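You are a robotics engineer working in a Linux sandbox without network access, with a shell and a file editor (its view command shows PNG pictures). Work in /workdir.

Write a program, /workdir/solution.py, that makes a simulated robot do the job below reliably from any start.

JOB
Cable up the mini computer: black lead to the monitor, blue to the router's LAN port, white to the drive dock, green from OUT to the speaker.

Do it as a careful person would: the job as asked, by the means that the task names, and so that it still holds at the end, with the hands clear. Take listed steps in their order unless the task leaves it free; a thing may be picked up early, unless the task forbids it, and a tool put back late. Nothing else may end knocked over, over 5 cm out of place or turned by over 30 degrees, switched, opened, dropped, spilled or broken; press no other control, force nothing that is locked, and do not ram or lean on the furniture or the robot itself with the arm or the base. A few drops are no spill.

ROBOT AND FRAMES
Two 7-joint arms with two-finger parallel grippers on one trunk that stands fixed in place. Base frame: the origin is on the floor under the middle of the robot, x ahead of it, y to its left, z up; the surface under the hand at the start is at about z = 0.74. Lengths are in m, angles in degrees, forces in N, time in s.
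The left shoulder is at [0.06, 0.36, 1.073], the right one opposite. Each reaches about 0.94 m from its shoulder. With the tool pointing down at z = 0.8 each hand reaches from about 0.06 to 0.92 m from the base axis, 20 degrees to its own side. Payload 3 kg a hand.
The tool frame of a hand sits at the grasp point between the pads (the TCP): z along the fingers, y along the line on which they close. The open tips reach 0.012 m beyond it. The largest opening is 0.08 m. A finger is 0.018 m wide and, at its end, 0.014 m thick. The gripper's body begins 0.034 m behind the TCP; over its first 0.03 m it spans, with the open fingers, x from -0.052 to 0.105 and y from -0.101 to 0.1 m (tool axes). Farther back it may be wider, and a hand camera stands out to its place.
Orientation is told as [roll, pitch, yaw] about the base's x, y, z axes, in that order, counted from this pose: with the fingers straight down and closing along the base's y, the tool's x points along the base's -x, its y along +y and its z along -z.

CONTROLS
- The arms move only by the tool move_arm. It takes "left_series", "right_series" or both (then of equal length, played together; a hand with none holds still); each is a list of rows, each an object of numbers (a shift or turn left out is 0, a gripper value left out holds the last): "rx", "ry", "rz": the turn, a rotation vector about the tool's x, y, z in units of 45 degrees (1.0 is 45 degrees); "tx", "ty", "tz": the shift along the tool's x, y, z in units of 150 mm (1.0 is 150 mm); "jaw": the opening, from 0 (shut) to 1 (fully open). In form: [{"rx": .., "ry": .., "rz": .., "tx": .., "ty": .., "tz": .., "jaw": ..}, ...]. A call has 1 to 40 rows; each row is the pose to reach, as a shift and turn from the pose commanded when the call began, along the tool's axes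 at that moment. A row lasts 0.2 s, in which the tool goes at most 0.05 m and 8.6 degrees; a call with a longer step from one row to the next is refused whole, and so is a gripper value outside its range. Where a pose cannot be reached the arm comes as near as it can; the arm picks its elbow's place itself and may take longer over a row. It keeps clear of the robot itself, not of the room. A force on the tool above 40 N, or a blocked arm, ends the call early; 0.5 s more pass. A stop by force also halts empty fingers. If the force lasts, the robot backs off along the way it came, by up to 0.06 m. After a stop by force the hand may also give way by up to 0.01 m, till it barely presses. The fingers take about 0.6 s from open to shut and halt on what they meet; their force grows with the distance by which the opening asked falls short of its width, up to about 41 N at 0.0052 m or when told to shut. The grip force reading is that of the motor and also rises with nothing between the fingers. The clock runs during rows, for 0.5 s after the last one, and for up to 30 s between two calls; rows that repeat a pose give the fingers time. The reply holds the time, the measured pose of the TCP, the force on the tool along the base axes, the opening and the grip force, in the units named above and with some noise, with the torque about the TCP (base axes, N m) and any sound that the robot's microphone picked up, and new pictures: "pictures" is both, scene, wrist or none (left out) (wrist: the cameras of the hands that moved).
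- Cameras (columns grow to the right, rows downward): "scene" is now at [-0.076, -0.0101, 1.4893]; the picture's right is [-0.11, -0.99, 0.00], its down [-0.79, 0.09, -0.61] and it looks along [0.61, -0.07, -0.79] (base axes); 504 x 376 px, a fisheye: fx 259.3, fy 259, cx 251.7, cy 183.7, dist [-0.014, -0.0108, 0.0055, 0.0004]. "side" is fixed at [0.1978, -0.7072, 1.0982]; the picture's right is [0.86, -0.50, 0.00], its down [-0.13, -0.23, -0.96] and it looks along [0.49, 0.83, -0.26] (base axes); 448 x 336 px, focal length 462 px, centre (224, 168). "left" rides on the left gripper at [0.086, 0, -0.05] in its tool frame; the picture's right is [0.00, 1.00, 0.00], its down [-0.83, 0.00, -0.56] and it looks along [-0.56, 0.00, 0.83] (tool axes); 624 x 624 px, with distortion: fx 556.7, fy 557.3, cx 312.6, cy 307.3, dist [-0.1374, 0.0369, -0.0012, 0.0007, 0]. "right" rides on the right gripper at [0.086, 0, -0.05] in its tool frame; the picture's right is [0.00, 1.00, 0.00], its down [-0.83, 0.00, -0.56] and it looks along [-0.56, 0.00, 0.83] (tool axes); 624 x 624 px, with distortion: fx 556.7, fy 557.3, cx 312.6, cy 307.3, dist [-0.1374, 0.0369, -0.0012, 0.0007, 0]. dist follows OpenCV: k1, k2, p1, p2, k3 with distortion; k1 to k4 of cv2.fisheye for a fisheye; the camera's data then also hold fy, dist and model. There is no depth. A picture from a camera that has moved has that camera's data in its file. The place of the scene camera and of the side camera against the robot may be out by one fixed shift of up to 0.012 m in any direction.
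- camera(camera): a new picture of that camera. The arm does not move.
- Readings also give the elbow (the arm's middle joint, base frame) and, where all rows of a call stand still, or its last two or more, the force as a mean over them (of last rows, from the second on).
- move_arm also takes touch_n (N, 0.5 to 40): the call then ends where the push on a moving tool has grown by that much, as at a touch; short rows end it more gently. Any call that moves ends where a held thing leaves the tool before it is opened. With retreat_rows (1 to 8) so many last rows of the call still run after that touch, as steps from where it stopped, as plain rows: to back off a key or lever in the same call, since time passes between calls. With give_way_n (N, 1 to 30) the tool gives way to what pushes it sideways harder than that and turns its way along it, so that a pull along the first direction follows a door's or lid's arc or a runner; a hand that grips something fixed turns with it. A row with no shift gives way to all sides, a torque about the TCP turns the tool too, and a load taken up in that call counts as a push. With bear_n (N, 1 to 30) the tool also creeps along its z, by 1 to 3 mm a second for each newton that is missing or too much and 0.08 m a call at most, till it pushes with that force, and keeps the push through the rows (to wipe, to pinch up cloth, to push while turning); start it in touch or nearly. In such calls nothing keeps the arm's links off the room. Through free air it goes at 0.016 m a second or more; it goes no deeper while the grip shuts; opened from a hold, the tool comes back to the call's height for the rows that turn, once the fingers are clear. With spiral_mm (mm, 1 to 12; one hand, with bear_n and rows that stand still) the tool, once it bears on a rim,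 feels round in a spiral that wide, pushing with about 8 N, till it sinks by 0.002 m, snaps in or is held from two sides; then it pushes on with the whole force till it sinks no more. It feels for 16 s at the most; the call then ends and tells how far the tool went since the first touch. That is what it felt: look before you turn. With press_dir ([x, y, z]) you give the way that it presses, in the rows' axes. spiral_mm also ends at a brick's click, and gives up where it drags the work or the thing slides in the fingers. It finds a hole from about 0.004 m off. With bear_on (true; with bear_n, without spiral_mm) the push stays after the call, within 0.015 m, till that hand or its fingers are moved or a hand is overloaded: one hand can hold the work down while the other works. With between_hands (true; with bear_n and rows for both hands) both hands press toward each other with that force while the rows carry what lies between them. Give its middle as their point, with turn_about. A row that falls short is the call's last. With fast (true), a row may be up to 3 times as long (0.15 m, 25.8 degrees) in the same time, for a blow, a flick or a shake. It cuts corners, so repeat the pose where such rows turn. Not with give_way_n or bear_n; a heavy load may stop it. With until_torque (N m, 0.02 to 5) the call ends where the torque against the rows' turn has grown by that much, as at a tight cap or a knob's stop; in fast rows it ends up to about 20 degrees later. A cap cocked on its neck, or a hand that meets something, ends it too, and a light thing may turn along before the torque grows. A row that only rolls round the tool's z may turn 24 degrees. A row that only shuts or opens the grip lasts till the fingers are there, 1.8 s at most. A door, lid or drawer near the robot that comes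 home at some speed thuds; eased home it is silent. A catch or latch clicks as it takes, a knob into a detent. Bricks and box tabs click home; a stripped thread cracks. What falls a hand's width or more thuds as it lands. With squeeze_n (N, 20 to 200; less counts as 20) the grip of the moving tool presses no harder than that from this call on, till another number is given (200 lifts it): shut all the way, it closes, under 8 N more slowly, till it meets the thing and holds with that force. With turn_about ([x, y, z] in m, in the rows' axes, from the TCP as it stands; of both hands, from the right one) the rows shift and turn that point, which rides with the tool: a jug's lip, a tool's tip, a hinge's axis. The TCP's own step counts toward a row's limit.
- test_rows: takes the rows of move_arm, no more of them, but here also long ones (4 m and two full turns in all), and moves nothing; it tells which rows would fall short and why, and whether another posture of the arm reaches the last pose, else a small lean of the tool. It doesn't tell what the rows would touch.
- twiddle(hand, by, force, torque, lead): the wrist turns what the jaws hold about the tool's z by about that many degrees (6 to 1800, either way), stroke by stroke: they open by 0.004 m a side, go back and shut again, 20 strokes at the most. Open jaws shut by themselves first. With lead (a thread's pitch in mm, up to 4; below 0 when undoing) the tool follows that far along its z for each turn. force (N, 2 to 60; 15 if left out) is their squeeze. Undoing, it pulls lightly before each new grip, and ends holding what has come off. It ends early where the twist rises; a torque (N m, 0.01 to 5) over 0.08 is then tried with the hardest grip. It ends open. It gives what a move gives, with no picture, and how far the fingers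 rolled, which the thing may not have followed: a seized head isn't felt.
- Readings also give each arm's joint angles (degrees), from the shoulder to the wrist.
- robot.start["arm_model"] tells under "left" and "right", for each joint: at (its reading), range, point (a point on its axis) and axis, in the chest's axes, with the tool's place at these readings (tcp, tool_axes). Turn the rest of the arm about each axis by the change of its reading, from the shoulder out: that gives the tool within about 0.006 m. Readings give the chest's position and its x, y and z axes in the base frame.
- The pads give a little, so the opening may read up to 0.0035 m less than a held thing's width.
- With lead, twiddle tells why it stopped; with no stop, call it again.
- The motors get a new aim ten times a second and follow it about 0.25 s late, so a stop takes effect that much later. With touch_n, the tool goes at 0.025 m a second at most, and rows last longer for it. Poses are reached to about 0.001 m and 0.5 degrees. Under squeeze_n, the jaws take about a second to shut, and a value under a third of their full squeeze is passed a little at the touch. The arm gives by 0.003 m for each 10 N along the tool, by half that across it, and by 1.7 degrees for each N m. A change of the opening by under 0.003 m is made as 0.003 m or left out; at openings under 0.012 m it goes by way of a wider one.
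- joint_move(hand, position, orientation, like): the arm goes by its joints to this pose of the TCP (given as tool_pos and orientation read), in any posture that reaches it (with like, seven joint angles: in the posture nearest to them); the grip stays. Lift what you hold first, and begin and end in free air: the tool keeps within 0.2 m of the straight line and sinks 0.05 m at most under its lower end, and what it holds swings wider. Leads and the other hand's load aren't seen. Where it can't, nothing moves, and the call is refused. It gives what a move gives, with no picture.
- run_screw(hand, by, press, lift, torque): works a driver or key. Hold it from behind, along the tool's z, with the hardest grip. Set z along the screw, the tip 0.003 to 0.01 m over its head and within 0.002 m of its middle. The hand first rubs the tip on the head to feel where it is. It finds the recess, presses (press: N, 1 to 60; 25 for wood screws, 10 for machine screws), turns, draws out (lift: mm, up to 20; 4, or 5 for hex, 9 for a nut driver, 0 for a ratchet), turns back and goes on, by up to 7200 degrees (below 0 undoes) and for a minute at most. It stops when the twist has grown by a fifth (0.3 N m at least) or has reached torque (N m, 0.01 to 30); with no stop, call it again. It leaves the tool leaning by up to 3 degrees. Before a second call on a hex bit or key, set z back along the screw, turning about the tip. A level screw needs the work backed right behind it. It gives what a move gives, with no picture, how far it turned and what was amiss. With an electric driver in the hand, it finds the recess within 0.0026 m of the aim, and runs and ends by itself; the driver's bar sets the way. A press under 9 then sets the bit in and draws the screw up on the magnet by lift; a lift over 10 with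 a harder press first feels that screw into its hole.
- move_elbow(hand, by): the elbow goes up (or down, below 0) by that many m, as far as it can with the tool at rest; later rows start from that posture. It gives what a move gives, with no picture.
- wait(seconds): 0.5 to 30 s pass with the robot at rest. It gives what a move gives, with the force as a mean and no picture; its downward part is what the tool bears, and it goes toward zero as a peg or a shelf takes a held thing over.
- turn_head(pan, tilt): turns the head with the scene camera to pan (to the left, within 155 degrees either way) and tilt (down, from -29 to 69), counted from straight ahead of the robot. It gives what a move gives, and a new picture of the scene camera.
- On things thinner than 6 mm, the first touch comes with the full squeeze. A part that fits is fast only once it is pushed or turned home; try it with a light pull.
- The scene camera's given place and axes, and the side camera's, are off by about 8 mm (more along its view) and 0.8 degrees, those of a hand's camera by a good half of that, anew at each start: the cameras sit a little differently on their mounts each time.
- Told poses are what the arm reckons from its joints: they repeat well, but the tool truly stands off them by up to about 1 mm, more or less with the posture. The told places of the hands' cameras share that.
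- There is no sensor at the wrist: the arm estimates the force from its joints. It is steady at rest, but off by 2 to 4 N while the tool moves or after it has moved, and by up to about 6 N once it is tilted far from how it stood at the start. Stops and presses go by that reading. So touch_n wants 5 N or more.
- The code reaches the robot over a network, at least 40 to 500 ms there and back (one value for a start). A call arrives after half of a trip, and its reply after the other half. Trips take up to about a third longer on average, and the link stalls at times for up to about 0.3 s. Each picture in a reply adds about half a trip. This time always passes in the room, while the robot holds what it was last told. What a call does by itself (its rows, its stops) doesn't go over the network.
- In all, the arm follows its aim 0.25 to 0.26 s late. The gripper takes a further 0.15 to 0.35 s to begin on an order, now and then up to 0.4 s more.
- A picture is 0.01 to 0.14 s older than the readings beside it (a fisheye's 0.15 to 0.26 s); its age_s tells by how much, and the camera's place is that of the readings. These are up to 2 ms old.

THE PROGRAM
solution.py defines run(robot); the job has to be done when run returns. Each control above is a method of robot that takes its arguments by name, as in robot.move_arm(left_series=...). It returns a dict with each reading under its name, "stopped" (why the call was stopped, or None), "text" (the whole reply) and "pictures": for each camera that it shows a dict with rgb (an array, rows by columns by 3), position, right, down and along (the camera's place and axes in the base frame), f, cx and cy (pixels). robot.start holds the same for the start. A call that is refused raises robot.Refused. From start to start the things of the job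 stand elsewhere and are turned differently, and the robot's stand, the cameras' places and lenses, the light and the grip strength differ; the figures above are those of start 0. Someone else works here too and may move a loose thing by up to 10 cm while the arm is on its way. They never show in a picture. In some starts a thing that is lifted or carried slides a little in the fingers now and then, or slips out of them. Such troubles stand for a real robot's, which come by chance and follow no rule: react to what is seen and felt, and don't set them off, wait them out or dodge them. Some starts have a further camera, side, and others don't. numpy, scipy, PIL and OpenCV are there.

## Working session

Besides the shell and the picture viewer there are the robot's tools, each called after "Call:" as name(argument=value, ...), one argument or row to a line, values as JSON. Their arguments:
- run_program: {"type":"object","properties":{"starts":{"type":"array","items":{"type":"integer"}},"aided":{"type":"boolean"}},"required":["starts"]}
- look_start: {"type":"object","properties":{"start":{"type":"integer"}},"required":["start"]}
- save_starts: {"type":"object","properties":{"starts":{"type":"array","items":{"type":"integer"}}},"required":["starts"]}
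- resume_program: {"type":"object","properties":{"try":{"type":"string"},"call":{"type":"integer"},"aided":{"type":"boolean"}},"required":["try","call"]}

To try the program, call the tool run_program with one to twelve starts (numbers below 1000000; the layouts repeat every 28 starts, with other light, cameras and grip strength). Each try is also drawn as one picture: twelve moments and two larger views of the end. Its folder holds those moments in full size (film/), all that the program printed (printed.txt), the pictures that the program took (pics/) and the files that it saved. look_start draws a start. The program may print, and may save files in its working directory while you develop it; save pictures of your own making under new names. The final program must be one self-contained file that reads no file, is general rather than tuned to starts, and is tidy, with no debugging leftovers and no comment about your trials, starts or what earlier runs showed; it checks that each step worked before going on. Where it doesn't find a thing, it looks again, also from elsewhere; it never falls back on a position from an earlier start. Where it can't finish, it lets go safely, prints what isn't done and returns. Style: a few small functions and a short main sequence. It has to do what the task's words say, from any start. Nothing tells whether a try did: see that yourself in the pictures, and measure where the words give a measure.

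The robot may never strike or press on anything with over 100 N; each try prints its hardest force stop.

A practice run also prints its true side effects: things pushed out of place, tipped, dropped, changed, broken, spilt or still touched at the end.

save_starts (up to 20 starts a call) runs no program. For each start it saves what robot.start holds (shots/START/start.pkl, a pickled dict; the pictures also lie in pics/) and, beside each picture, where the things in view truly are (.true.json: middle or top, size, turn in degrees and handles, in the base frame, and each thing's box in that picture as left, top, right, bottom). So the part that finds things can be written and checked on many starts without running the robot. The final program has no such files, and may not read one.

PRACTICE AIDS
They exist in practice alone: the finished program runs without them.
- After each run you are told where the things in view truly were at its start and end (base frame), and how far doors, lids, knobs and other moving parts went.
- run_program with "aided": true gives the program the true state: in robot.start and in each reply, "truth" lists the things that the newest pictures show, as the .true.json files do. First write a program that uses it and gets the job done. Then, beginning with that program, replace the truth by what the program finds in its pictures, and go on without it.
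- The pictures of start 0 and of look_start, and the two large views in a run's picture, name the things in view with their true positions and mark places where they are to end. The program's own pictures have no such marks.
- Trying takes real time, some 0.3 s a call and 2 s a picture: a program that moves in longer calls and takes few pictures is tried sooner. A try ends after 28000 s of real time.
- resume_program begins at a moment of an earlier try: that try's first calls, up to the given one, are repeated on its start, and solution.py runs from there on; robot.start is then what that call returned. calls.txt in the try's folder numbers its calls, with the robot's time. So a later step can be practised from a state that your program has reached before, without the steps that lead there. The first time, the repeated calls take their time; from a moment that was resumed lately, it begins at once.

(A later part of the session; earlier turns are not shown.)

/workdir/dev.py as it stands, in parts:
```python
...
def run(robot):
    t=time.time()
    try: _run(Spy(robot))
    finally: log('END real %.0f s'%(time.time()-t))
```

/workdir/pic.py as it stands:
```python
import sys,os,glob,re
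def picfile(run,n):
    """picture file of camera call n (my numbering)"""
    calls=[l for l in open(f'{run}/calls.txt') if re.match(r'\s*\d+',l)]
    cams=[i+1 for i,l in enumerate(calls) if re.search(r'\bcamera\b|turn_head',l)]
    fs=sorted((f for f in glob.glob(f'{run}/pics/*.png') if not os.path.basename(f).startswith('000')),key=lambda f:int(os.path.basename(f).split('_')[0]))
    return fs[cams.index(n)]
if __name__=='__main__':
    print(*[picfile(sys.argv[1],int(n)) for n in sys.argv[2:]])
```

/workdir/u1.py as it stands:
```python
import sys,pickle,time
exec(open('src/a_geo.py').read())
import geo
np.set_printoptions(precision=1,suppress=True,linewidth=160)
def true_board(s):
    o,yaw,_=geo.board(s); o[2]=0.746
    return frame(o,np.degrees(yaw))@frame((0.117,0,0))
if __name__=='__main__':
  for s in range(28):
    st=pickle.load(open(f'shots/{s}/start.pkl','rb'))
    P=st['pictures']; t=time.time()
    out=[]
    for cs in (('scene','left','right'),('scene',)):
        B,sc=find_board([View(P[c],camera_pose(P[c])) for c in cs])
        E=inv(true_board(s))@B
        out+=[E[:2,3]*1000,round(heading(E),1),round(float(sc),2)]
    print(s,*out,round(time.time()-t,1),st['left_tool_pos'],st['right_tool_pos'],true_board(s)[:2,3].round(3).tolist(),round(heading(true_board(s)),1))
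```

```bash
cd /workdir && cat src/d_job.py; cat dev.py; cat x3.py; cat u12.py; cat u8.py
```

```text
# ---------------------------------------------------------------- handling a plug
def look_at(arm, target, distance, yaw=0, tilt=0):
    arm.travel(arm.aimed(target, distance, yaw, tilt), jaw=0.03)
    if distance > 0.3:
        arm.raise_elbow()
    return arm.look()


def search(arms, lead, name):
    """Look over the mat, from one place after another, for a plug of this lead that can be taken."""
    side = np.sign(SOCKETS[lead.sockets[0]].y)
    for x, y, yaw in [(x, y * side, yaw) for x, yaw in ((-0.11, 0), (-0.15, 30)) for y in (0.08, 0.28, -0.08, -0.28)]:
        arm = arms[0] if y > 0 else arms[1]
        survey = Survey([look_at(arm, (x, y, 0), 0.36, -yaw * arm.sign, -5)], [lead])
        choices = [(choose_grasp(arms, survey, lead, plug, name), plug) for _, plug in survey.plugs]
        choices = [(not grasp.firm, norm((plug - seat(name))[:3, 3]), grasp, plug) for grasp, plug in choices if grasp]
        if choices:
            return *min(choices, key=lambda choice: choice[:2])[2:], survey
    raise Trouble(f"no loose {lead.name} plug was seen that could be taken")


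def inspect(arm, lead, plug, yaw):
    """Look closely at a plug from its side and along it. Gives its pose and the survey of what is round it."""
    target = middle(plug)
    aside = look_at(arm, target, 0.18, yaw - np.copysign(75, yaw if abs(yaw) > 30 else -arm.sign))
    survey = Survey([look_at(arm, target, 0.17, yaw, 8), aside], LEADS, target, 0.065)
    for owner, pose in survey.plugs:
        if owner is lead and norm(middle(pose) - target) < 0.015:
            return pose, survey
    raise Trouble(f"the {lead.name} plug is no longer where it was seen")


def take(arm, lead, plug, grasp):
    """Come down over the plug and shut the jaws on it."""
    arm.move(frame((0, 0, 0.05)) @ grasp.pose, frame((0, 0, 0.024)) @ grasp.pose, jaw=grasp.opening)
    arm.move(frame((0, 0, 0.018)) @ grasp.pose)
    arm.move(grasp.pose, step=0.004, touch_n=7)
    if arm.pose()[2, 3] > grasp.pose[2, 3] + 0.0025:
        raise Trouble("the fingers came down on something")
    arm.lead, arm.held = lead, inv(grasp.pose) @ plug
    arm.grip(0)
    check_grip(arm, grasp.firm)


def check_grip(arm, firm=True):
    gap, lead = arm.read("finger_gap"), arm.lead
    least, most = (lead.width, lead.width) if firm else (lead.height, np.hypot(lead.width, lead.height))
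    if not least - 0.003 < gap < most + 0.0005:
        raise Trouble(f"the {lead.name} plug is not between the fingers")


def carry(arm, *plug_poses):
    arm.move(*[pose @ inv(arm.held) for pose in plug_poses], step=0.022)
    check_grip(arm)


def lift(arm):
    """Raise the held plug off the mat and draw it back to where the hand can turn."""
    plug = arm.pose() @ arm.held
    up = frame((0, 0, 0.024)) @ plug
    carry(arm, frame((0, 0, 0.012)) @ plug, up, frame((min(-0.115 - middle(plug)[0], 0), 0, 0.005)) @ up)


def let_go(arm):
    """Open just enough to free the plug, and draw the hand away."""
    if arm.lead:
        arm.grip(max(arm.read("finger_gap") + 0.0045, 0.0155))
    arm.lead = arm.held = None
    clear = arm.pose() @ frame((0, 0, -0.022))
    arm.move(clear, frame((-0.015, 0, 0.03)) @ clear, step=0.02)


def shift(arm, release):
    """Lift the held plug a little and put it down with the tool at the release pose."""
    up, over = arm.shifted(z=0.02), frame((0, 0, 0.02)) @ release
    arm.move(up, frame(over[:3, 3] - up[:3, 3]) @ up, over, step=0.015)
    arm.move(release, step=0.006, touch_n=7)
    let_go(arm)


def fetch(arms, lead, name):
    """Take a loose plug of this lead in a firm grip, first shifting it if it lies badly. Gives the arm."""
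    for _ in range(4):
        grasp, plug, overview = search(arms, lead, name)
        arm = grasp.arm
        plug, survey = inspect(arm, lead, plug, hand_yaw(grasp.pose))
        grasp = choose_grasp([arm], survey, lead, plug, name)
        if grasp is None:
            continue
        take(arm, lead, plug, grasp)
        if grasp.firm:
            lift(arm)
            return arm
        shift(arm, choose_release(arm, overview, plug, name))
    raise Trouble(f"no firm grip on the {lead.name} plug")


def see_in_hand(arm):
    """Measure how the plug sits in the fingers, with the mat behind it."""
    y = (arm.pose() @ arm.held)[1, 3]
    carry(arm, arm.in_reach(frame((-0.105, y, 0.033), pitch=30) @ inv(arm.held)) @ arm.held)
    half = arm.read("finger_gap") / 2
    pads = [lattice([-0.009, 0.009], [side * half, side * 0.03], [-0.006, 0.012]).reshape(-1, 3) for side in (-1, 1)]
    views, parts = [View(arm.snap(), arm.mount)], plug_parts(arm.lead, nose=False)
    held, score = fit_plug(views, parts, arm.held, IN_HAND, covers=pads)
    if score < 0.75:
        guesses = [held] + [frame((x, 0, 0.01), pitch=pitch) @ frame((0, 0, -0.01)) @ arm.held
                            for x, pitch in product((0, 0.005, -0.005), (0, 10, -10, 20, -20))]
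        held, score = best_fits(views, parts, guesses, IN_HAND, (14, 10, 6, 4, 2.5), pads)[0]
    if score < 0.45:
        raise Trouble(f"the {arm.lead.name} plug sits askew in the fingers")
    arm.held = held


def see_socket(arm, name):
    """Measure the pose that the plug must reach, by looking at the socket from both its sides."""
    nominal, sightings = seat(name)[:3, 3], []
    for side in (1, -1):
        arm.move(hand_frame(nominal + (-0.085, 0.03 * side * arm.sign, 0.044), tilt=28), step=0.022)
        view = arm.look()
        hole = find_hole(view, SOCKETS[name], nominal, 0.006)
        if hole is not None:
            sightings.append((view, view.project(hole)))
    if not sightings:
        raise Trouble(f"the {name} socket was not seen")
    fit = least_squares(lambda d: np.concatenate([v.project(nominal + d) - at for v, at in sightings] + [d[:1] * 500]),
                        np.zeros(3), x_scale=0.001)
    return frame(nominal + fit.x)


def is_fast(arm, socket):
    """Whether the held plug is all the way in and stays there under a light pull."""
    home = arm.pose()
    if (inv(socket) @ home @ arm.held)[0, 3] < -0.004:
        return False
    arm.move(arm.shifted(x=-0.0035), step=0.002, touch_n=15)
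    if home[0, 3] - arm.pose()[0, 3] > 0.0025:
        return False
    arm.move(arm.shifted(x=0.002))
    return True


def push_home(arm, socket):
    """Push the held plug straight in; if it meets the rim, feel for the hole. Tells whether it is fast."""
    depth = -(inv(socket) @ arm.pose() @ arm.held)[0, 3]
    arm.move(arm.shifted(x=depth + 0.013), step=0.0015, touch_n=arm.lead.push)
    if is_fast(arm, socket):
        return True
    arm.send([{}] * 3, bear_n=30, spiral_mm=3, press_dir=arm.pose()[0, :3].tolist())
    return is_fast(arm, socket)


def insert(arm, name):
    """Bring the held plug to the socket, plug it in and let go."""
    y = (arm.pose() @ arm.held)[1, 3]
    carry(arm, arm.in_reach(frame((-0.095, y, 0.045)) @ inv(arm.held)) @ arm.held, frame((-0.085, SOCKETS[name].y, 0.048)))
    socket = see_socket(arm, name)
    for _ in range(3):
        carry(arm, socket @ frame((-0.085, 0, 0.008)))
        see_in_hand(arm)
        if clearance(place(socket @ inv(arm.held), HAND), EQUIPMENT) < 0.001:
            raise Trouble("the hand would touch the device")
        carry(arm, socket @ frame((-0.075, 0, 0.004)), socket @ frame((-arm.lead.nose[0] - 0.015, 0, 0)))
        for gap in (0.007, 0.003):
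            carry(arm, socket @ frame((-arm.lead.nose[0] - gap, 0, 0)))
        arm.used.add(name)
        if push_home(arm, socket):
            return let_go(arm)
        arm.move(arm.shifted(x=-0.025), step=0.005, touch_n=15)
    raise Trouble(f"the {arm.lead.name} plug did not go in")


def push_again(arms, lead, name, plug):
    """Take a plug that stands out of its socket where it is, and push it home."""
    tilt, backs = firm_style(name)
    pose = grip_pose(plug @ frame((-backs[0], 0, 0)), tilt)
    arm = min(arms, key=lambda a: a.strain(pose))
    arm.travel(frame((-0.03, 0, 0.07)) @ pose)
    take(arm, lead, plug, Grasp(0, arm, pose, lead.width + 0.008, True))
    push_home(arm, seat(name))
    let_go(arm)


def recover(arm):
    """Put down whatever the hand still holds, and raise it."""
    with suppress(Trouble):
        if arm.lead and arm.read("finger_gap") > 0.003 and arm.pose()[2, 3] > 0.028:
            arm.move(arm.shifted(x=min(-0.125 - arm.pose()[0, 3], 0)), step=0.01, touch_n=15)
            arm.move(hand_frame((*arm.pose()[:2, 3], 0.016), hand_yaw(arm.pose()), 15), step=0.006, touch_n=7)
    with suppress(Trouble):
        if arm.lead or arm.pose()[2, 3] < 0.08:
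            let_go(arm)


def see_seated(arms, lead, name):
    """The pose of this lead's plug in the socket, as seen from above; None if it is not there."""
    target = seat(name)[:3, 3] - (0.02, 0, 0)
    arm = min(arms, key=lambda a: a.strain(hand_frame(target, tilt=15)) - 0.1 * (not a.parked))
    guesses = [seat(name) @ frame((-out, 0, 0)) for out in np.arange(0, lead.nose[0], 0.002)]
    for yaw, tilt in ((0, -10), (25, 0), (-25, 0)):
        views = [look_at(arm, target, 0.24, yaw, tilt)]
        plug, score = best_fits(views, plug_parts(lead, nose=False), guesses, IN_SOCKET, (4, 3, 2.5))[0]
        if score > 0.45:
            return plug
    return None


def connect(arms, lead, name):
    """Work at this socket until a plug of this lead is seen to sit in it. Tells whether that came about."""
    for _ in range(8):
        try:
            plug = see_seated(arms, lead, name) if name in arms[0].used else None
            if plug is None:
                insert(fetch(arms, lead, name), name)
            elif plug[0, 3] < -0.003:
                push_again(arms, lead, name, plug)
            else:
                return True
        except Trouble as trouble:
            print(f"Trying again, {lead.name} lead to {name}: {trouble}.")
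            for arm in arms:
                recover(arm)
    return False


def set_up(robot):
    board, used = locate_board(robot), set()
    arms = left, right = Arm(robot, "left", board, used), Arm(robot, "right", board, used)
    left.other, right.other = right, left
    calibrate(right)
    left.board = right.board
    calibrate(left)
    return arms


def run(robot):
    try:
        arms = set_up(robot)
    except Trouble as trouble:
        print(f"Not done: no lead is plugged in, as {trouble}.")
        return
    for _ in range(2):                        # the second round makes sure that nothing has come out again
        missing = [f"{lead.name} lead to {name}" for lead in LEADS for name in lead.sockets
                   if not connect(arms, lead, name)]
    for arm in arms:
        with suppress(Trouble):
            arm.park()
    print(f"Not done: {', '.join(missing)}." if missing else "All four leads are plugged in at both ends.")


# ================================================================ development wrapper
import pickle, time, traceback
np.set_printoptions(precision=1,suppress=True,linewidth=200)
LOG=open('log.txt','a')
def log(*a): print(*a,file=LOG,flush=True)
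def pz(P): 
    r=Rotation.from_matrix(P[:3,:3]).as_euler('xyz',degrees=True)
    return '(%.1f %.1f %.1f | %.1f %.1f %.1f)'%(*(P[:3,3]*1000),*r)
def tz(P): return pz(P@np.diag([-1.,1,-1,1]))
STATE={'n':0,'calls':0,'truth':None}
class Spy:
    def __init__(s,r): s._r=r; s.start=r.start; s.Refused=r.Refused
    def __getattr__(s,k):
        f=getattr(s._r,k)
        def g(**kw):
            STATE['calls']+=1
            L=f(**kw)
            if L.get('truth'): STATE['truth']=L['truth']
            return L
        return g
_send=Arm.send
def send(self,rows,**o):
    L=_send(self,rows,**o)
    extra=[l for l in L['text'].split('\n') if not l.startswith(('t:','left','right','chest','head','stop'))]
    F=self.board[:3,:3].T@self.read('contact_force')
    st=L['stopped'] or ''
    log(f"   #{STATE['calls']} t={L['t']:.0f}",self.side[0],len(rows),tz(self.pose()),'F',F,'gap %.1f'%(self.read('finger_gap')*1000),o.get('touch_n',''),'TOUCH' if 'changed by as much' in st else st[:200],extra or '','j',self.read('joint angles').round().astype(int)[[0,2,3,6]])
    return L
Arm.send=send
def draw(view,parts,pose,covers=(),S=2,half=110,name='fit'):
    c=view.project(place(pose,[-0.015,0,0])).astype(int)
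    pts,n,h=outline(view,pose,parts,list(covers))
    M=np.array([[S,0,-S*(c[0]-half)],[0,S,-S*(c[1]-half)]],float)
    im=cv2.warpAffine(np.ascontiguousarray(view.picture['rgb'][...,::-1]),M,(2*half*S,2*half*S),flags=cv2.INTER_CUBIC)
    for p in view.project(place(pose,pts)): cv2.circle(im,tuple(np.round((p-c+half)*S).astype(int)),1,(0,0,255),-1)
    cv2.imwrite(f"{name}_{view.picture['n']:03d}.jpg",im)
_look=Arm.snap
def snap(self):
    p=_look(self); n=STATE['calls']; p['n']=n
    pickle.dump(({a:b for a,b in p.items() if a!='rgb'},self.pose()@self.mount,self.mount,self.held,self.board,self.pose()),open(f"survey_{n:03d}.pkl",'wb'))
    return p
Arm.snap=snap
_fit=fit_plug
FITS=[]
def fit_plug(views,parts,guess,slack,reaches=(14,10,6,4,2.5),covers=()):
    r=_fit(views,parts,guess,slack,reaches,covers)
    if slack is IN_HAND or slack is IN_SOCKET: FITS.append((views[0],parts,guess,covers,r,'hand' if slack is IN_HAND else 'seat'))
    return r
def flush():
    for n in sorted({f[0].picture['n'] for f in FITS}):
        F=[f for f in FITS if f[0].picture['n']==n]; v,parts,guess,covers,r,kind=max(F,key=lambda f:f[4][1])
        log('  fit',kind,f"#{n}",'change',pz(inv(F[0][2])@r[0]),'score %.2f (first %.2f of %d)'%(r[1],F[0][4][1],len(F)))
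        draw(v,parts,r[0],covers,name=kind)
    FITS.clear()
_sv=Survey.__init__
def sv(self,views,*a):
    _sv(self,views,*a)
    log(f"  survey #{STATE['calls']}",*['%s(%.1f %.1f %.1f|%.0f %.0f %.0f)'%(l.name,*middle(p)*1000,*angles(p)) for l,p in self.plugs])
Survey.__init__=sv
_re=Arm.raise_elbow
def re_(self):
    a=self.read('joint angles'); n=STATE['calls']; _re(self)
    if STATE['calls']>n: log('  elbow',a.round(),'->',self.read('joint angles').round(),self.reading['stopped'])
Arm.raise_elbow=re_
def wrap(name,show=None):
    if name not in globals(): return
    f=globals()[name]
    def g(*a,**k):
        if not show: log('>',name,*[x.name if isinstance(x,Lead) else x.side if isinstance(x,Arm) else x for x in a if isinstance(x,(str,Lead,Arm))])
        try: r=f(*a,**k); flush()
        except Trouble as e:
            flush()
            if not getattr(e,'told',0): log('!!',name,f"#{STATE['calls']}",e)
            e.told=1; raise
        if show: log('  =',name,show(r,*a))
        return r
    globals()[name]=g
wrap('find_board',lambda r,*a:(pz(r[0]),round(float(r[1]),2)))
wrap('adjust_camera',lambda r,sh,m,b:(pz(inv(m)@r[0]),pz(inv(b)@r[1]),pz(r[1]),r[2]))
wrap('see_socket',lambda r,*a:(a[1],pz(inv(seat(a[1]))@r)))
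wrap('choose_grasp',lambda r,*a:r and f'{r.arm.side} {"firm" if r.firm else "loose"} cost {r.cost:.1f} {tz(r.pose)} open {r.opening*1000:.1f} strain {r.arm.strain(r.pose):.2f}')
wrap('choose_release',lambda r,arm,*a:'hand '+tz(r)+' plug '+pz(r@arm.held@frame((-BODY/2,0,0))))
wrap('see_in_hand',lambda r,arm:pz(np.diag([-1.,1,-1,1])@arm.held))
wrap('is_fast',lambda r,arm,s,*a:(r,pz(inv(s)@arm.pose()@arm.held)))
wrap('see_seated',lambda r,*a:r is not None and pz(inv(seat(a[2]))@r))
for n in ('calibrate','take','insert','shift','connect','recover','push_again'): wrap(n)
_run=run
def run(robot):
    t=time.time()
    try: _run(Spy(robot))
    finally: log('END real %.0f s'%(time.time()-t))
def run(robot):
    t=time.time(); robot=Spy(robot)
    board, used = locate_board(robot), set()
    arms = left, right = Arm(robot, "left", board, used), Arm(robot, "right", board, used)
    left.other, right.other = right, left
    calibrate(left); right.board=left.board
    for name in LEADS[0].sockets: connect(arms,LEADS[0],name)
    for y in (0.08,0.28): Survey([look_at(left,(-0.11,y,0),0.36,0,-5)],LEADS)
    log('END real %.0f s'%(time.time()-t))
import pickle,time
exec(open('main.py').read())
from u1 import true_board
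from pic import picfile
exec(open('u8.py').read().split("if __name__")[0].split("from pic import picfile")[1])
class R: pass
r=R(); r.start=pickle.load(open(f'shots/3/start.pkl','rb')); B=true_board(3); used=set()
arms=[Arm(r,s,B,used) for s in ('left','right')]; arms[0].other,arms[1].other=arms[1],arms[0]
def pz(P): return '(%.1f %.1f %.1f | %.1f %.1f %.1f)'%(*(P[:3,3]*1000),*angles(P))
def tz(P): return pz(P@np.diag([-1.,1,-1,1]))
for ns,li,name in (((32,),0,'monitor'),((34,32),0,'monitor'),((155,152),0,'computer VIDEO'),((48,46),0,'monitor'),((82,),3,'computer OUT'),((82,),3,'speaker'),((259,257),1,'router LAN')):
    s=Survey([load('runs/013_start3',k) for k in ns],LEADS)
    ov=Survey([load('runs/013_start3',ns[-1])],[])
    for l,p in s.plugs:
        if l is LEADS[li]:
            t=time.time(); g=choose_grasp(arms,s,l,p,name)
            print(ns,l.name,pz(p@frame((-BODY/2,0,0))),'->',g and (g.arm.side,g.firm,round(g.cost,1),tz(g.pose),round(g.opening*1000,1)),'%.1fs'%(time.time()-t))
            if g and not g.firm:
                t=time.time(); g.arm.lead=l; g.arm.held=inv(g.pose)@p; rel=choose_release(g.arm,ov,p,name)
                print('      release',tz(rel),'plug',pz(rel@g.arm.held@frame((-BODY/2,0,0))),'%.1fs'%(time.time()-t))
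import pickle,time,sys
exec(open('src/a_geo.py').read()); exec(open('src/b_plug.py').read())
from pic import picfile
np.set_printoptions(precision=1,suppress=True,linewidth=200)
def load(run,n,kind='survey'):
    d=pickle.load(open(f'{run}/{kind}_{n:03d}.pkl','rb'))
    pic=dict(d[0]); pic['rgb']=cv2.imread(picfile(run,n))[...,::-1]
    return View(pic,d[1])
def show(s): return [(l.name,(middle(p)*1000).round(1).tolist(),angles(p).round().astype(int).tolist()) for l,p in s.plugs]
if __name__=='__main__':
  _fp=find_plugs
  def find_plugs(v,l,m):
    r=_fp(v,l,m); print('     ',l.name,[round(float(s),2) for p,s in r]); return r
  for run,ns in (('runs/013_start3',[(32,),(32,34),(46,),(46,48),(77,),(152,155),(257,259)]),('runs/013_start13',[(75,77),(119,),(119,121),(185,187)])):
    for n in ns:
        t=time.time(); s=Survey([load(run,k) for k in n[::-1]],LEADS)
        print(run,n,'%.1fs'%(time.time()-t)); 
        for r in sorted(show(s)): print('   ',*r)
```

View /workdir/start0/pics/000_left.png

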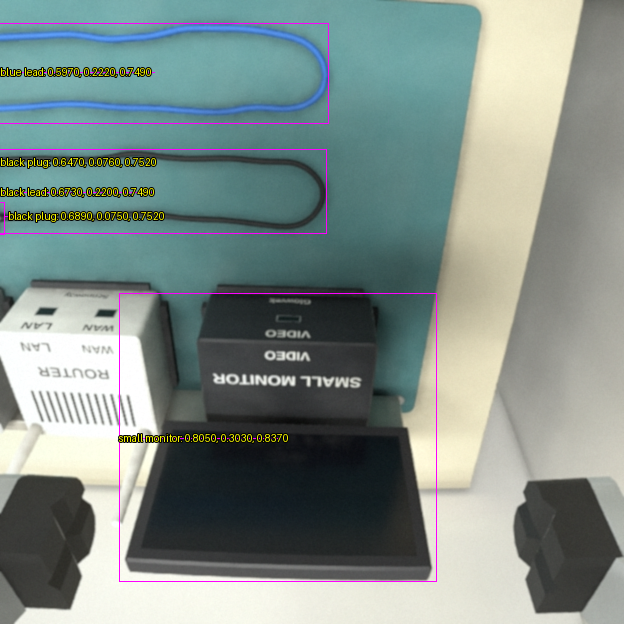

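```bash
cd /workdir && ls runs | tail -30; python3 u12.py; grep -v "^   #" runs/013_start3/log.txt | cut -c1-200 | head -80
```

```text
002_start1
004_start0
005_start0
005_start13
005_start15
006_start0
007_start0
008_start3
009_start0
010_start0
011_start0
012_start13
012_start3
013_start13
013_start3
(32,) black (-58.7 84.0 5.9 | -0.0 -0.0 -90.1) -> ('left', False, np.float64(28.8), '(-61.4 84.0 18.4 | 12.0 0.0 -90.1)', np.float64(26.3)) 0.3s
      release (-71.3 21.7 19.5 | 12.0 0.0 -30.1) plug (-70.0 24.0 7.0 | 0.0 0.0 -30.1) 2.5s
(32,) black (-100.8 83.7 5.9 | 0.0 -0.0 -89.6) -> ('left', False, np.float64(28.2), '(-101.6 83.7 18.3 | 4.0 0.0 -89.6)', np.float64(23.5)) 0.3s
      release (-90.6 38.1 19.4 | 4.0 0.0 -44.6) plug (-90.0 38.7 7.0 | 0.0 0.0 -44.6) 2.2s
(34, 32) black (-58.2 84.5 5.3 | -0.0 0.0 -89.9) -> ('left', False, np.float64(19.2), '(-60.9 84.5 18.2 | 12.0 0.0 -89.9)', np.float64(24.3)) 0.3s
      release (-71.4 22.1 19.9 | 12.0 -0.0 -29.9) plug (-70.0 24.5 7.0 | 0.0 0.0 -29.9) 2.1s
(34, 32) black (-100.3 84.5 5.4 | -0.0 0.0 -89.8) -> ('left', True, np.float64(14.4), '(-101.4 93.7 17.6 | 5.2 -14.9 -91.1)', np.float64(23.6)) 0.3s
(155, 152) black (-116.0 70.9 9.3 | 89.5 0.8 -74.0) -> ('left', False, np.float64(32.1), '(-114.4 65.2 27.0 | 0.0 0.0 -74.0)', np.float64(17.2)) 0.4s
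      release (-120.8 80.0 119.6 | 142.0 0.6 -89.5) plug (-110.0 85.9 133.6 | -128.5 0.0 -89.0) 2.1s
(48, 46) black (-107.8 14.9 5.0 | 0.6 12.2 -61.2) -> ('left', True, np.float64(0.3), '(-109.5 17.8 14.2 | 0.5 -2.8 -61.3)', np.float64(28.0)) 0.4s
(48, 46) black (-101.6 76.5 2.2 | 4.9 -4.1 -64.4) -> None 0.3s
(82,) green (-58.4 -85.0 5.5 | -0.0 -0.0 89.1) -> ('left', False, np.float64(20.9), '(-61.0 -85.0 17.8 | 12.0 0.0 -90.9)', np.float64(20.3)) 0.3s
      release (-101.3 -22.8 19.3 | 12.0 -0.0 -150.9) plug (-100.0 -25.0 7.0 | 0.0 0.0 29.1) 2.6s
(82,) green (-100.5 -84.8 5.5 | -0.0 -0.0 89.6) -> ('left', False, np.float64(24.2), '(-101.4 -84.8 18.0 | 4.0 0.0 -90.4)', np.float64(16.5)) 0.4s
      release (-90.6 -39.2 19.0 | 4.0 -0.0 -135.4) plug (-90.0 -39.8 6.5 | 0.0 0.0 44.6) 2.3s
(82,) green (-58.4 -85.0 5.5 | -0.0 -0.0 89.1) -> ('left', False, np.float64(20.9), '(-61.0 -85.0 17.8 | 12.0 0.0 -90.9)', np.float64(20.3)) 0.2s
      release (-101.3 -22.8 19.3 | 12.0 -0.0 -150.9) plug (-100.0 -25.0 7.0 | 0.0 0.0 29.1) 1.6s
(82,) green (-100.5 -84.8 5.5 | -0.0 -0.0 89.6) -> ('left', False, np.float64(24.2), '(-101.4 -84.8 18.0 | 4.0 0.0 -90.4)', np.float64(16.5)) 0.2s
      release (-90.6 -39.2 19.0 | 4.0 -0.0 -135.4) plug (-90.0 -39.8 6.5 | 0.0 0.0 44.6) 2.4s
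(259, 257) blue (-175.9 84.8 6.8 | 0.0 0.0 -90.0) -> ('left', True, np.float64(0.1), '(-175.9 90.2 15.4 | 0.0 -15.0 -90.0)', np.float64(23.0)) 0.5s
(259, 257) blue (-133.3 84.6 7.1 | -0.0 0.0 -86.0) -> None 0.4s
  = find_board ('(812.0 188.0 746.0 | 0.0 0.0 0.0)', 0.73)
> calibrate right
  = find_board ('(816.0 184.0 746.0 | 0.0 0.0 0.0)', 0.5)
  = adjust_camera ('(1.3 -0.8 -3.1 | 0.2 0.1 0.0)', '(-5.4 -1.6 0.2 | 0.0 0.0 0.1)', '(810.6 182.4 746.2 | 0.0 0.0 0.1)', 35)
> calibrate left
  = find_board ('(808.0 184.0 746.0 | 0.0 0.0 0.0)', 0.52)
  = adjust_camera ('(-1.1 4.1 -5.1 | 0.1 -0.2 -0.2)', '(2.2 -1.3 -0.0 | 0.0 0.0 -0.1)', '(810.2 182.7 746.0 | 0.0 0.0 -0.1)', 41)
> connect black monitor
  survey #32 [('black', -100.4, 84.2, -88), ('black', -58.3, 84.2, -88), ('blue', -176.5, 85.9, -89), ('blue', -134.2, 85.9, -89), ('white', -176.4, -86.7, 90), ('white', -134.3, -86.6, 90), ('white',
  = choose_grasp left loose cost 33.3 (-101.1 84.1 18.3 | 4.0 0.0 -87.7) open 25.3 strain 0.81
  = choose_grasp left loose cost 21.9 (-60.3 78.2 18.4 | 12.0 0.0 -88.2) open 26.0 strain 0.83
  survey #34 [('black', -100.3, 85.0, -90), ('black', -58.2, 85.0, -90), ('blue', -134.2, 85.7, -91), ('green', -58.2, -86.1, 90)]
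  = choose_grasp left loose cost 20.1 (-60.4 85.0 18.1 | 12.0 0.0 -89.9) open 26.0 strain 0.83
> take left black
  fit last #36 change (2.4 0.7 -1.2 | 0.3 -2.0 -0.1) score 0.99
  = choose_spot (-90.0 25.0 6.0 | 0.0 0.0 0.0)
> lay_down left
  survey #46 [('black', -108.1, 16.7, -65), ('black', -103.9, 77.1, -61), ('blue', -176.5, 86.0, -89), ('blue', -133.4, 85.0, -83), ('white', -176.4, -86.5, 90), ('white', -134.4, -86.4, 90), ('green'
  = choose_grasp left firm cost 1.8 (-110.2 21.2 15.4 | 0.0 -15.0 -64.9) open 28.0 strain 0.79
  = choose_grasp left loose cost 40.7 (-105.7 87.3 23.5 | -12.2 -9.8 -59.2) open 29.0 strain 0.84
  survey #48 [('black', -107.8, 14.8, -61), ('black', -102.8, 77.5, -63), ('blue', -175.9, 86.2, -91), ('blue', -133.5, 85.6, -86), ('white', -175.9, -87.2, 90), ('white', -175.8, -83.4, 90), ('green'
  = choose_grasp left firm cost 1.8 (-110.2 19.1 15.3 | 0.0 -15.0 -60.7) open 28.0 strain 0.79
> take left black
  fit last #50 change (0.7 0.0 -1.5 | -0.0 10.3 -0.6) score 0.92
> insert left monitor
OFFSET (0, 0.0025, 0)
  = see_socket ('monitor', '(1.4 0.2 -0.1 | 0.0 0.0 0.0)')
  fit hand #62 change (-4.5 0.4 -2.3 | 0.2 9.5 -0.1) score 0.41
  = is_fast (False, '(-11.5 -0.7 -0.6 | -0.1 0.3 -0.2)')
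  = is_fast (True, '(-3.0 -2.6 -2.3 | 0.3 1.1 -0.1)')
  fit seat #73 change (4.4 -0.2 0.5 | -0.2 -1.3 -0.5) score 0.51
  fit seat #73 change (11.4 -0.2 0.5 | -0.1 -1.4 -0.4) score 0.49
  fit seat #75 change (7.0 0.2 -0.5 | 0.5 1.0 0.2) score 0.39
  fit seat #75 change (7.9 -0.4 -0.3 | 0.4 0.3 -1.1) score 0.59
  = see_seated (0.9 -0.4 -0.3 | 0.4 0.3 -1.1)
> connect black computer VIDEO
  survey #77 [('blue', -176.5, 85.9, -89), ('blue', -133.4, 85.3, -84), ('white', -176.5, -86.3, 90), ('white', -134.5, -86.3, 90), ('green', -100.5, -86.4, 90), ('green', -58.6, -86.4, 90)]
  survey #79 []
  survey #82 [('blue', -176.3, 87.0, -89), ('blue', -133.1, 86.4, -84), ('white', -176.4, -84.9, 89), ('white', -134.3, -84.8, 89), ('green', -100.5, -85.1, 90), ('green', -58.4, -85.4, 89)]
  survey #84 [('green', -100.6, -84.4, -90), ('green', -58.5, -84.8, -91)]
  survey #87 [('blue', -176.7, 86.0, -89), ('blue', -133.7, 85.2, -84), ('white', -176.8, -87.0, 90), ('white', -134.9, -87.0, 90), ('green', -101.0, -86.7, 90)]
  survey #89 [('blue', -176.8, 86.6, -89), ('blue', -133.9, 85.8, -85), ('green', -58.9, -86.9, 90)]
  survey #92 [('blue', -176.3, 88.4, -89), ('blue', -133.0, 87.2, -84), ('white', -176.6, -85.0, 89), ('white', -134.6, -85.1, 89), ('green', -100.5, -85.4, 90), ('green', -58.4, -85.4, 90)]
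  survey #94 [('white', -176.7, -85.8, 89), ('white', -134.6, -85.7, 90), ('green', -100.6, -85.5, 89)]
> recover left
> recover right
  survey #97 [('blue', -176.5, 85.9, -89), ('blue', -133.3, 85.2, -84), ('white', -176.6, -86.4, 90), ('white', -134.6, -86.3, 90), ('green', -100.7, -86.3, 90), ('green', -58.7, -86.5, 90)]
  survey #99 []
  survey #102 [('blue', -176.1, 87.4, -89), ('blue', -132.8, 87.0, -84), ('white', -176.3, -84.5, 89), ('white', -134.3, -84.5, 89), ('green', -100.2, -84.7, 89), ('green', -58.4, -85.1, 90)]
  survey #104 [('green', -100.8, -84.9, -90), ('green', -58.9, -85.8, 90)]
  survey #107 [('blue', -176.4, 86.6, -89), ('blue', -133.4, 85.9, -84), ('white', -176.6, -86.3, 90), ('white', -134.6, -86.2, 90), ('green', -100.7, -85.9, 90)]
  survey #109 [('blue', -177.5, 86.3, -89), ('blue', -134.7, 85.7, -85), ('green', -59.8, -87.1, 91)]
  survey #112 [('blue', -176.4, 88.3, -89), ('blue', -133.0, 86.9, -83), ('white', -176.5, -85.0, 89), ('white', -134.4, -85.1, 89), ('green', -100.3, -85.4, 90), ('green', -58.4, -85.4, 89)]
  survey #114 [('white', -176.8, -85.1, 89), ('white', -134.7, -84.7, 89), ('green', -100.6, -84.8, 89)]
> recover left
> recover right
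  survey #117 [('blue', -176.5, 85.9, -89), ('blue', -133.3, 85.2, -84), ('white', -176.5, -86.4, 89), ('white', -134.4, -86.3, 90), ('green', -100.5, -86.4, 90), ('green', -58.6, -86.4, 90)]
  survey #119 []
  survey #122 [('blue', -176.3, 86.9, -89), ('blue', -133.1, 86.4, -84), ('white', -176.4, -85.0, 89), ('white', -134.4, -85.0, 89), ('green', -100.4, -85.5, 89), ('green', -58.6, -85.5, 90)]
  survey #124 [('green', -100.7, -84.5, -90), ('green', -58.7, -84.9, -91)]
  survey #127 [('blue', -176.7, 86.3, -89), ('blue', -133.7, 85.6, -84), ('white', -176.7, -86.6, 90), ('white', -134.8, -86.5, 90), ('green', -100.9, -86.3, 90)]
  survey #129 [('blue', -177.3, 86.7, -89), ('blue', -134.4, 86.0, -85), ('green', -59.5, -86.8, 90)]
  survey #132 [('blue', -176.5, 88.3, -89), ('blue', -133.3, 87.0, -83), ('white', -176.8, -85.2, 90), ('white', -134.8, -85.2, 89), ('green', -100.8, -85.6, 89), ('green', -58.8, -85.7, 90)]
  survey #134 [('white', -177.0, -85.8, 89), ('white', -135.0, -85.7, 90), ('green', -101.0, -85.5, 89)]
> recover left
> recover right
  survey #137 [('blue', -176.2, 85.9, -89), ('blue', -133.0, 85.3, -84), ('white', -176.1, -86.6, 90), ('white', -134.1, -86.6, 90), ('green', -100.1, -86.7, 90), ('green', -58.2, -86.6, 90)]
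  survey #139 []
  survey #142 [('blue', -176.4, 86.8, -89), ('blue', -133.2, 86.2, -84), ('white', -176.4, -85.0, 89), ('white', -134.4, -85.0, 89), ('green', -100.4, -85.1, 89), ('green', -58.6, -85.5, 89)]
  survey #144 [('green', -100.7, -84.4, -90), ('green', -58.7, -85.1, -91)]
  survey #147 [('blue', -176.6, 86.2, -89), ('blue', -133.5, 85.6, -84), ('white', -176.6, -86.7, 90), ('white', -134.6, -86.5, 90), ('green', -100.6, -86.3, 90)]
  survey #149 [('blue', -177.2, 87.0, -89), ('blue', -134.4, 86.3, -85), ('green', -59.6, -86.2, 90)]
  survey #152 [('black', -115.8, 77.3, -74), ('blue', -176.1, 88.0, -89), ('blue', -132.7, 86.2, -84), ('white', -176.3, -85.3, 89), ('white', -134.3, -85.4, 89), ('green', -100.3, -85.7, 89), ('green
  = choose_grasp left loose cost 38.2 (-114.8 84.9 22.2 | -12.0 0.0 -74.1) open 29.0 strain 0.86
  survey #155 [('blue', -175.8, 85.8, -91), ('blue', -133.1, 85.7, -86), ('green', -99.7, -86.5, 90), ('green', -57.7, -86.7, 91)]
  survey #157 [('blue', -176.8, 86.0, -89), ('blue', -133.6, 85.4, -84), ('white', -176.5, -86.4, 89), ('white', -134.5, -86.2, 90), ('green', -100.6, -86.3, 90), ('green', -58.7, -86.1, 90)]
  survey #159 []
  survey #162 [('blue', -176.3, 86.9, -89), ('blue', -133.1, 86.4, -84), ('white', -176.4, -85.0, 89), ('white', -134.2, -85.0, 89), ('green', -100.3, -85.1, 89), ('green', -58.4, -85.5, 89)]
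  survey #164 [('green', -100.7, -85.2, -91), ('green', -58.7, -85.9, -91)]
  survey #167 [('blue', -176.2, 86.0, -89), ('blue', -133.1, 85.3, -84), ('white', -176.3, -87.0, 90), ('white', -134.2, -87.1, 90), ('green', -100.2, -86.6, 90)]
```

```bash
cd /workdir && cat pic.py mont.py; ls runs/013_start13 | head; ls runs/013_start13/film; python3 - <<'E'
from pic import picfile
import subprocess
fs=[picfile('runs/013_start3',n) for n in (32,46,77,79,82,84)]
subprocess.run(['python3','mont.py','v/a.png','3','0.8']+fs)
E
```

```text
import sys,os,glob,re
def picfile(run,n):
    """picture file of camera call n (my numbering)"""
    calls=[l for l in open(f'{run}/calls.txt') if re.match(r'\s*\d+',l)]
    cams=[i+1 for i,l in enumerate(calls) if re.search(r'\bcamera\b|turn_head',l)]
    fs=sorted((f for f in glob.glob(f'{run}/pics/*.png') if not os.path.basename(f).startswith('000')),key=lambda f:int(os.path.basename(f).split('_')[0]))
    return fs[cams.index(n)]
if __name__=='__main__':
    print(*[picfile(sys.argv[1],int(n)) for n in sys.argv[2:]])
import sys,cv2,numpy as np
def mont(files,out,cols,scale=1.0,labels=None):
    ims=[cv2.imread(f) if isinstance(f,str) else f for f in files]
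    ims=[cv2.resize(i,None,fx=scale,fy=scale,interpolation=cv2.INTER_AREA if scale<1 else cv2.INTER_CUBIC) for i in ims]
    h=max(i.shape[0] for i in ims);w=max(i.shape[1] for i in ims)
    rows=(len(ims)+cols-1)//cols
    M=np.zeros((rows*h,cols*w,3),np.uint8)
    for k,i in enumerate(ims):
        r,c=divmod(k,cols); M[r*h:r*h+i.shape[0],c*w:c*w+i.shape[1]]=i
        if labels: cv2.putText(M,str(labels[k]),(c*w+4,r*h+16),0,0.5,(0,255,255),1,cv2.LINE_AA)
    cv2.imwrite(out,M)
if __name__=='__main__':
    mont(sys.argv[4:],sys.argv[1],int(sys.argv[2]),float(sys.argv[3]))
calls.txt
film
film.png
hand_048.jpg
hand_048.pkl
hand_091.jpg
hand_091.pkl
hand_113.jpg
hand_113.pkl
hand_135.jpg
00_0s.png
01_30s.png
02_72s.png
03_97s.png
04_141s.png
05_179s.png
06_261s.png
07_333s.png
08_475s.png
09_588s.png
10_770s.png
11_812s.png
```

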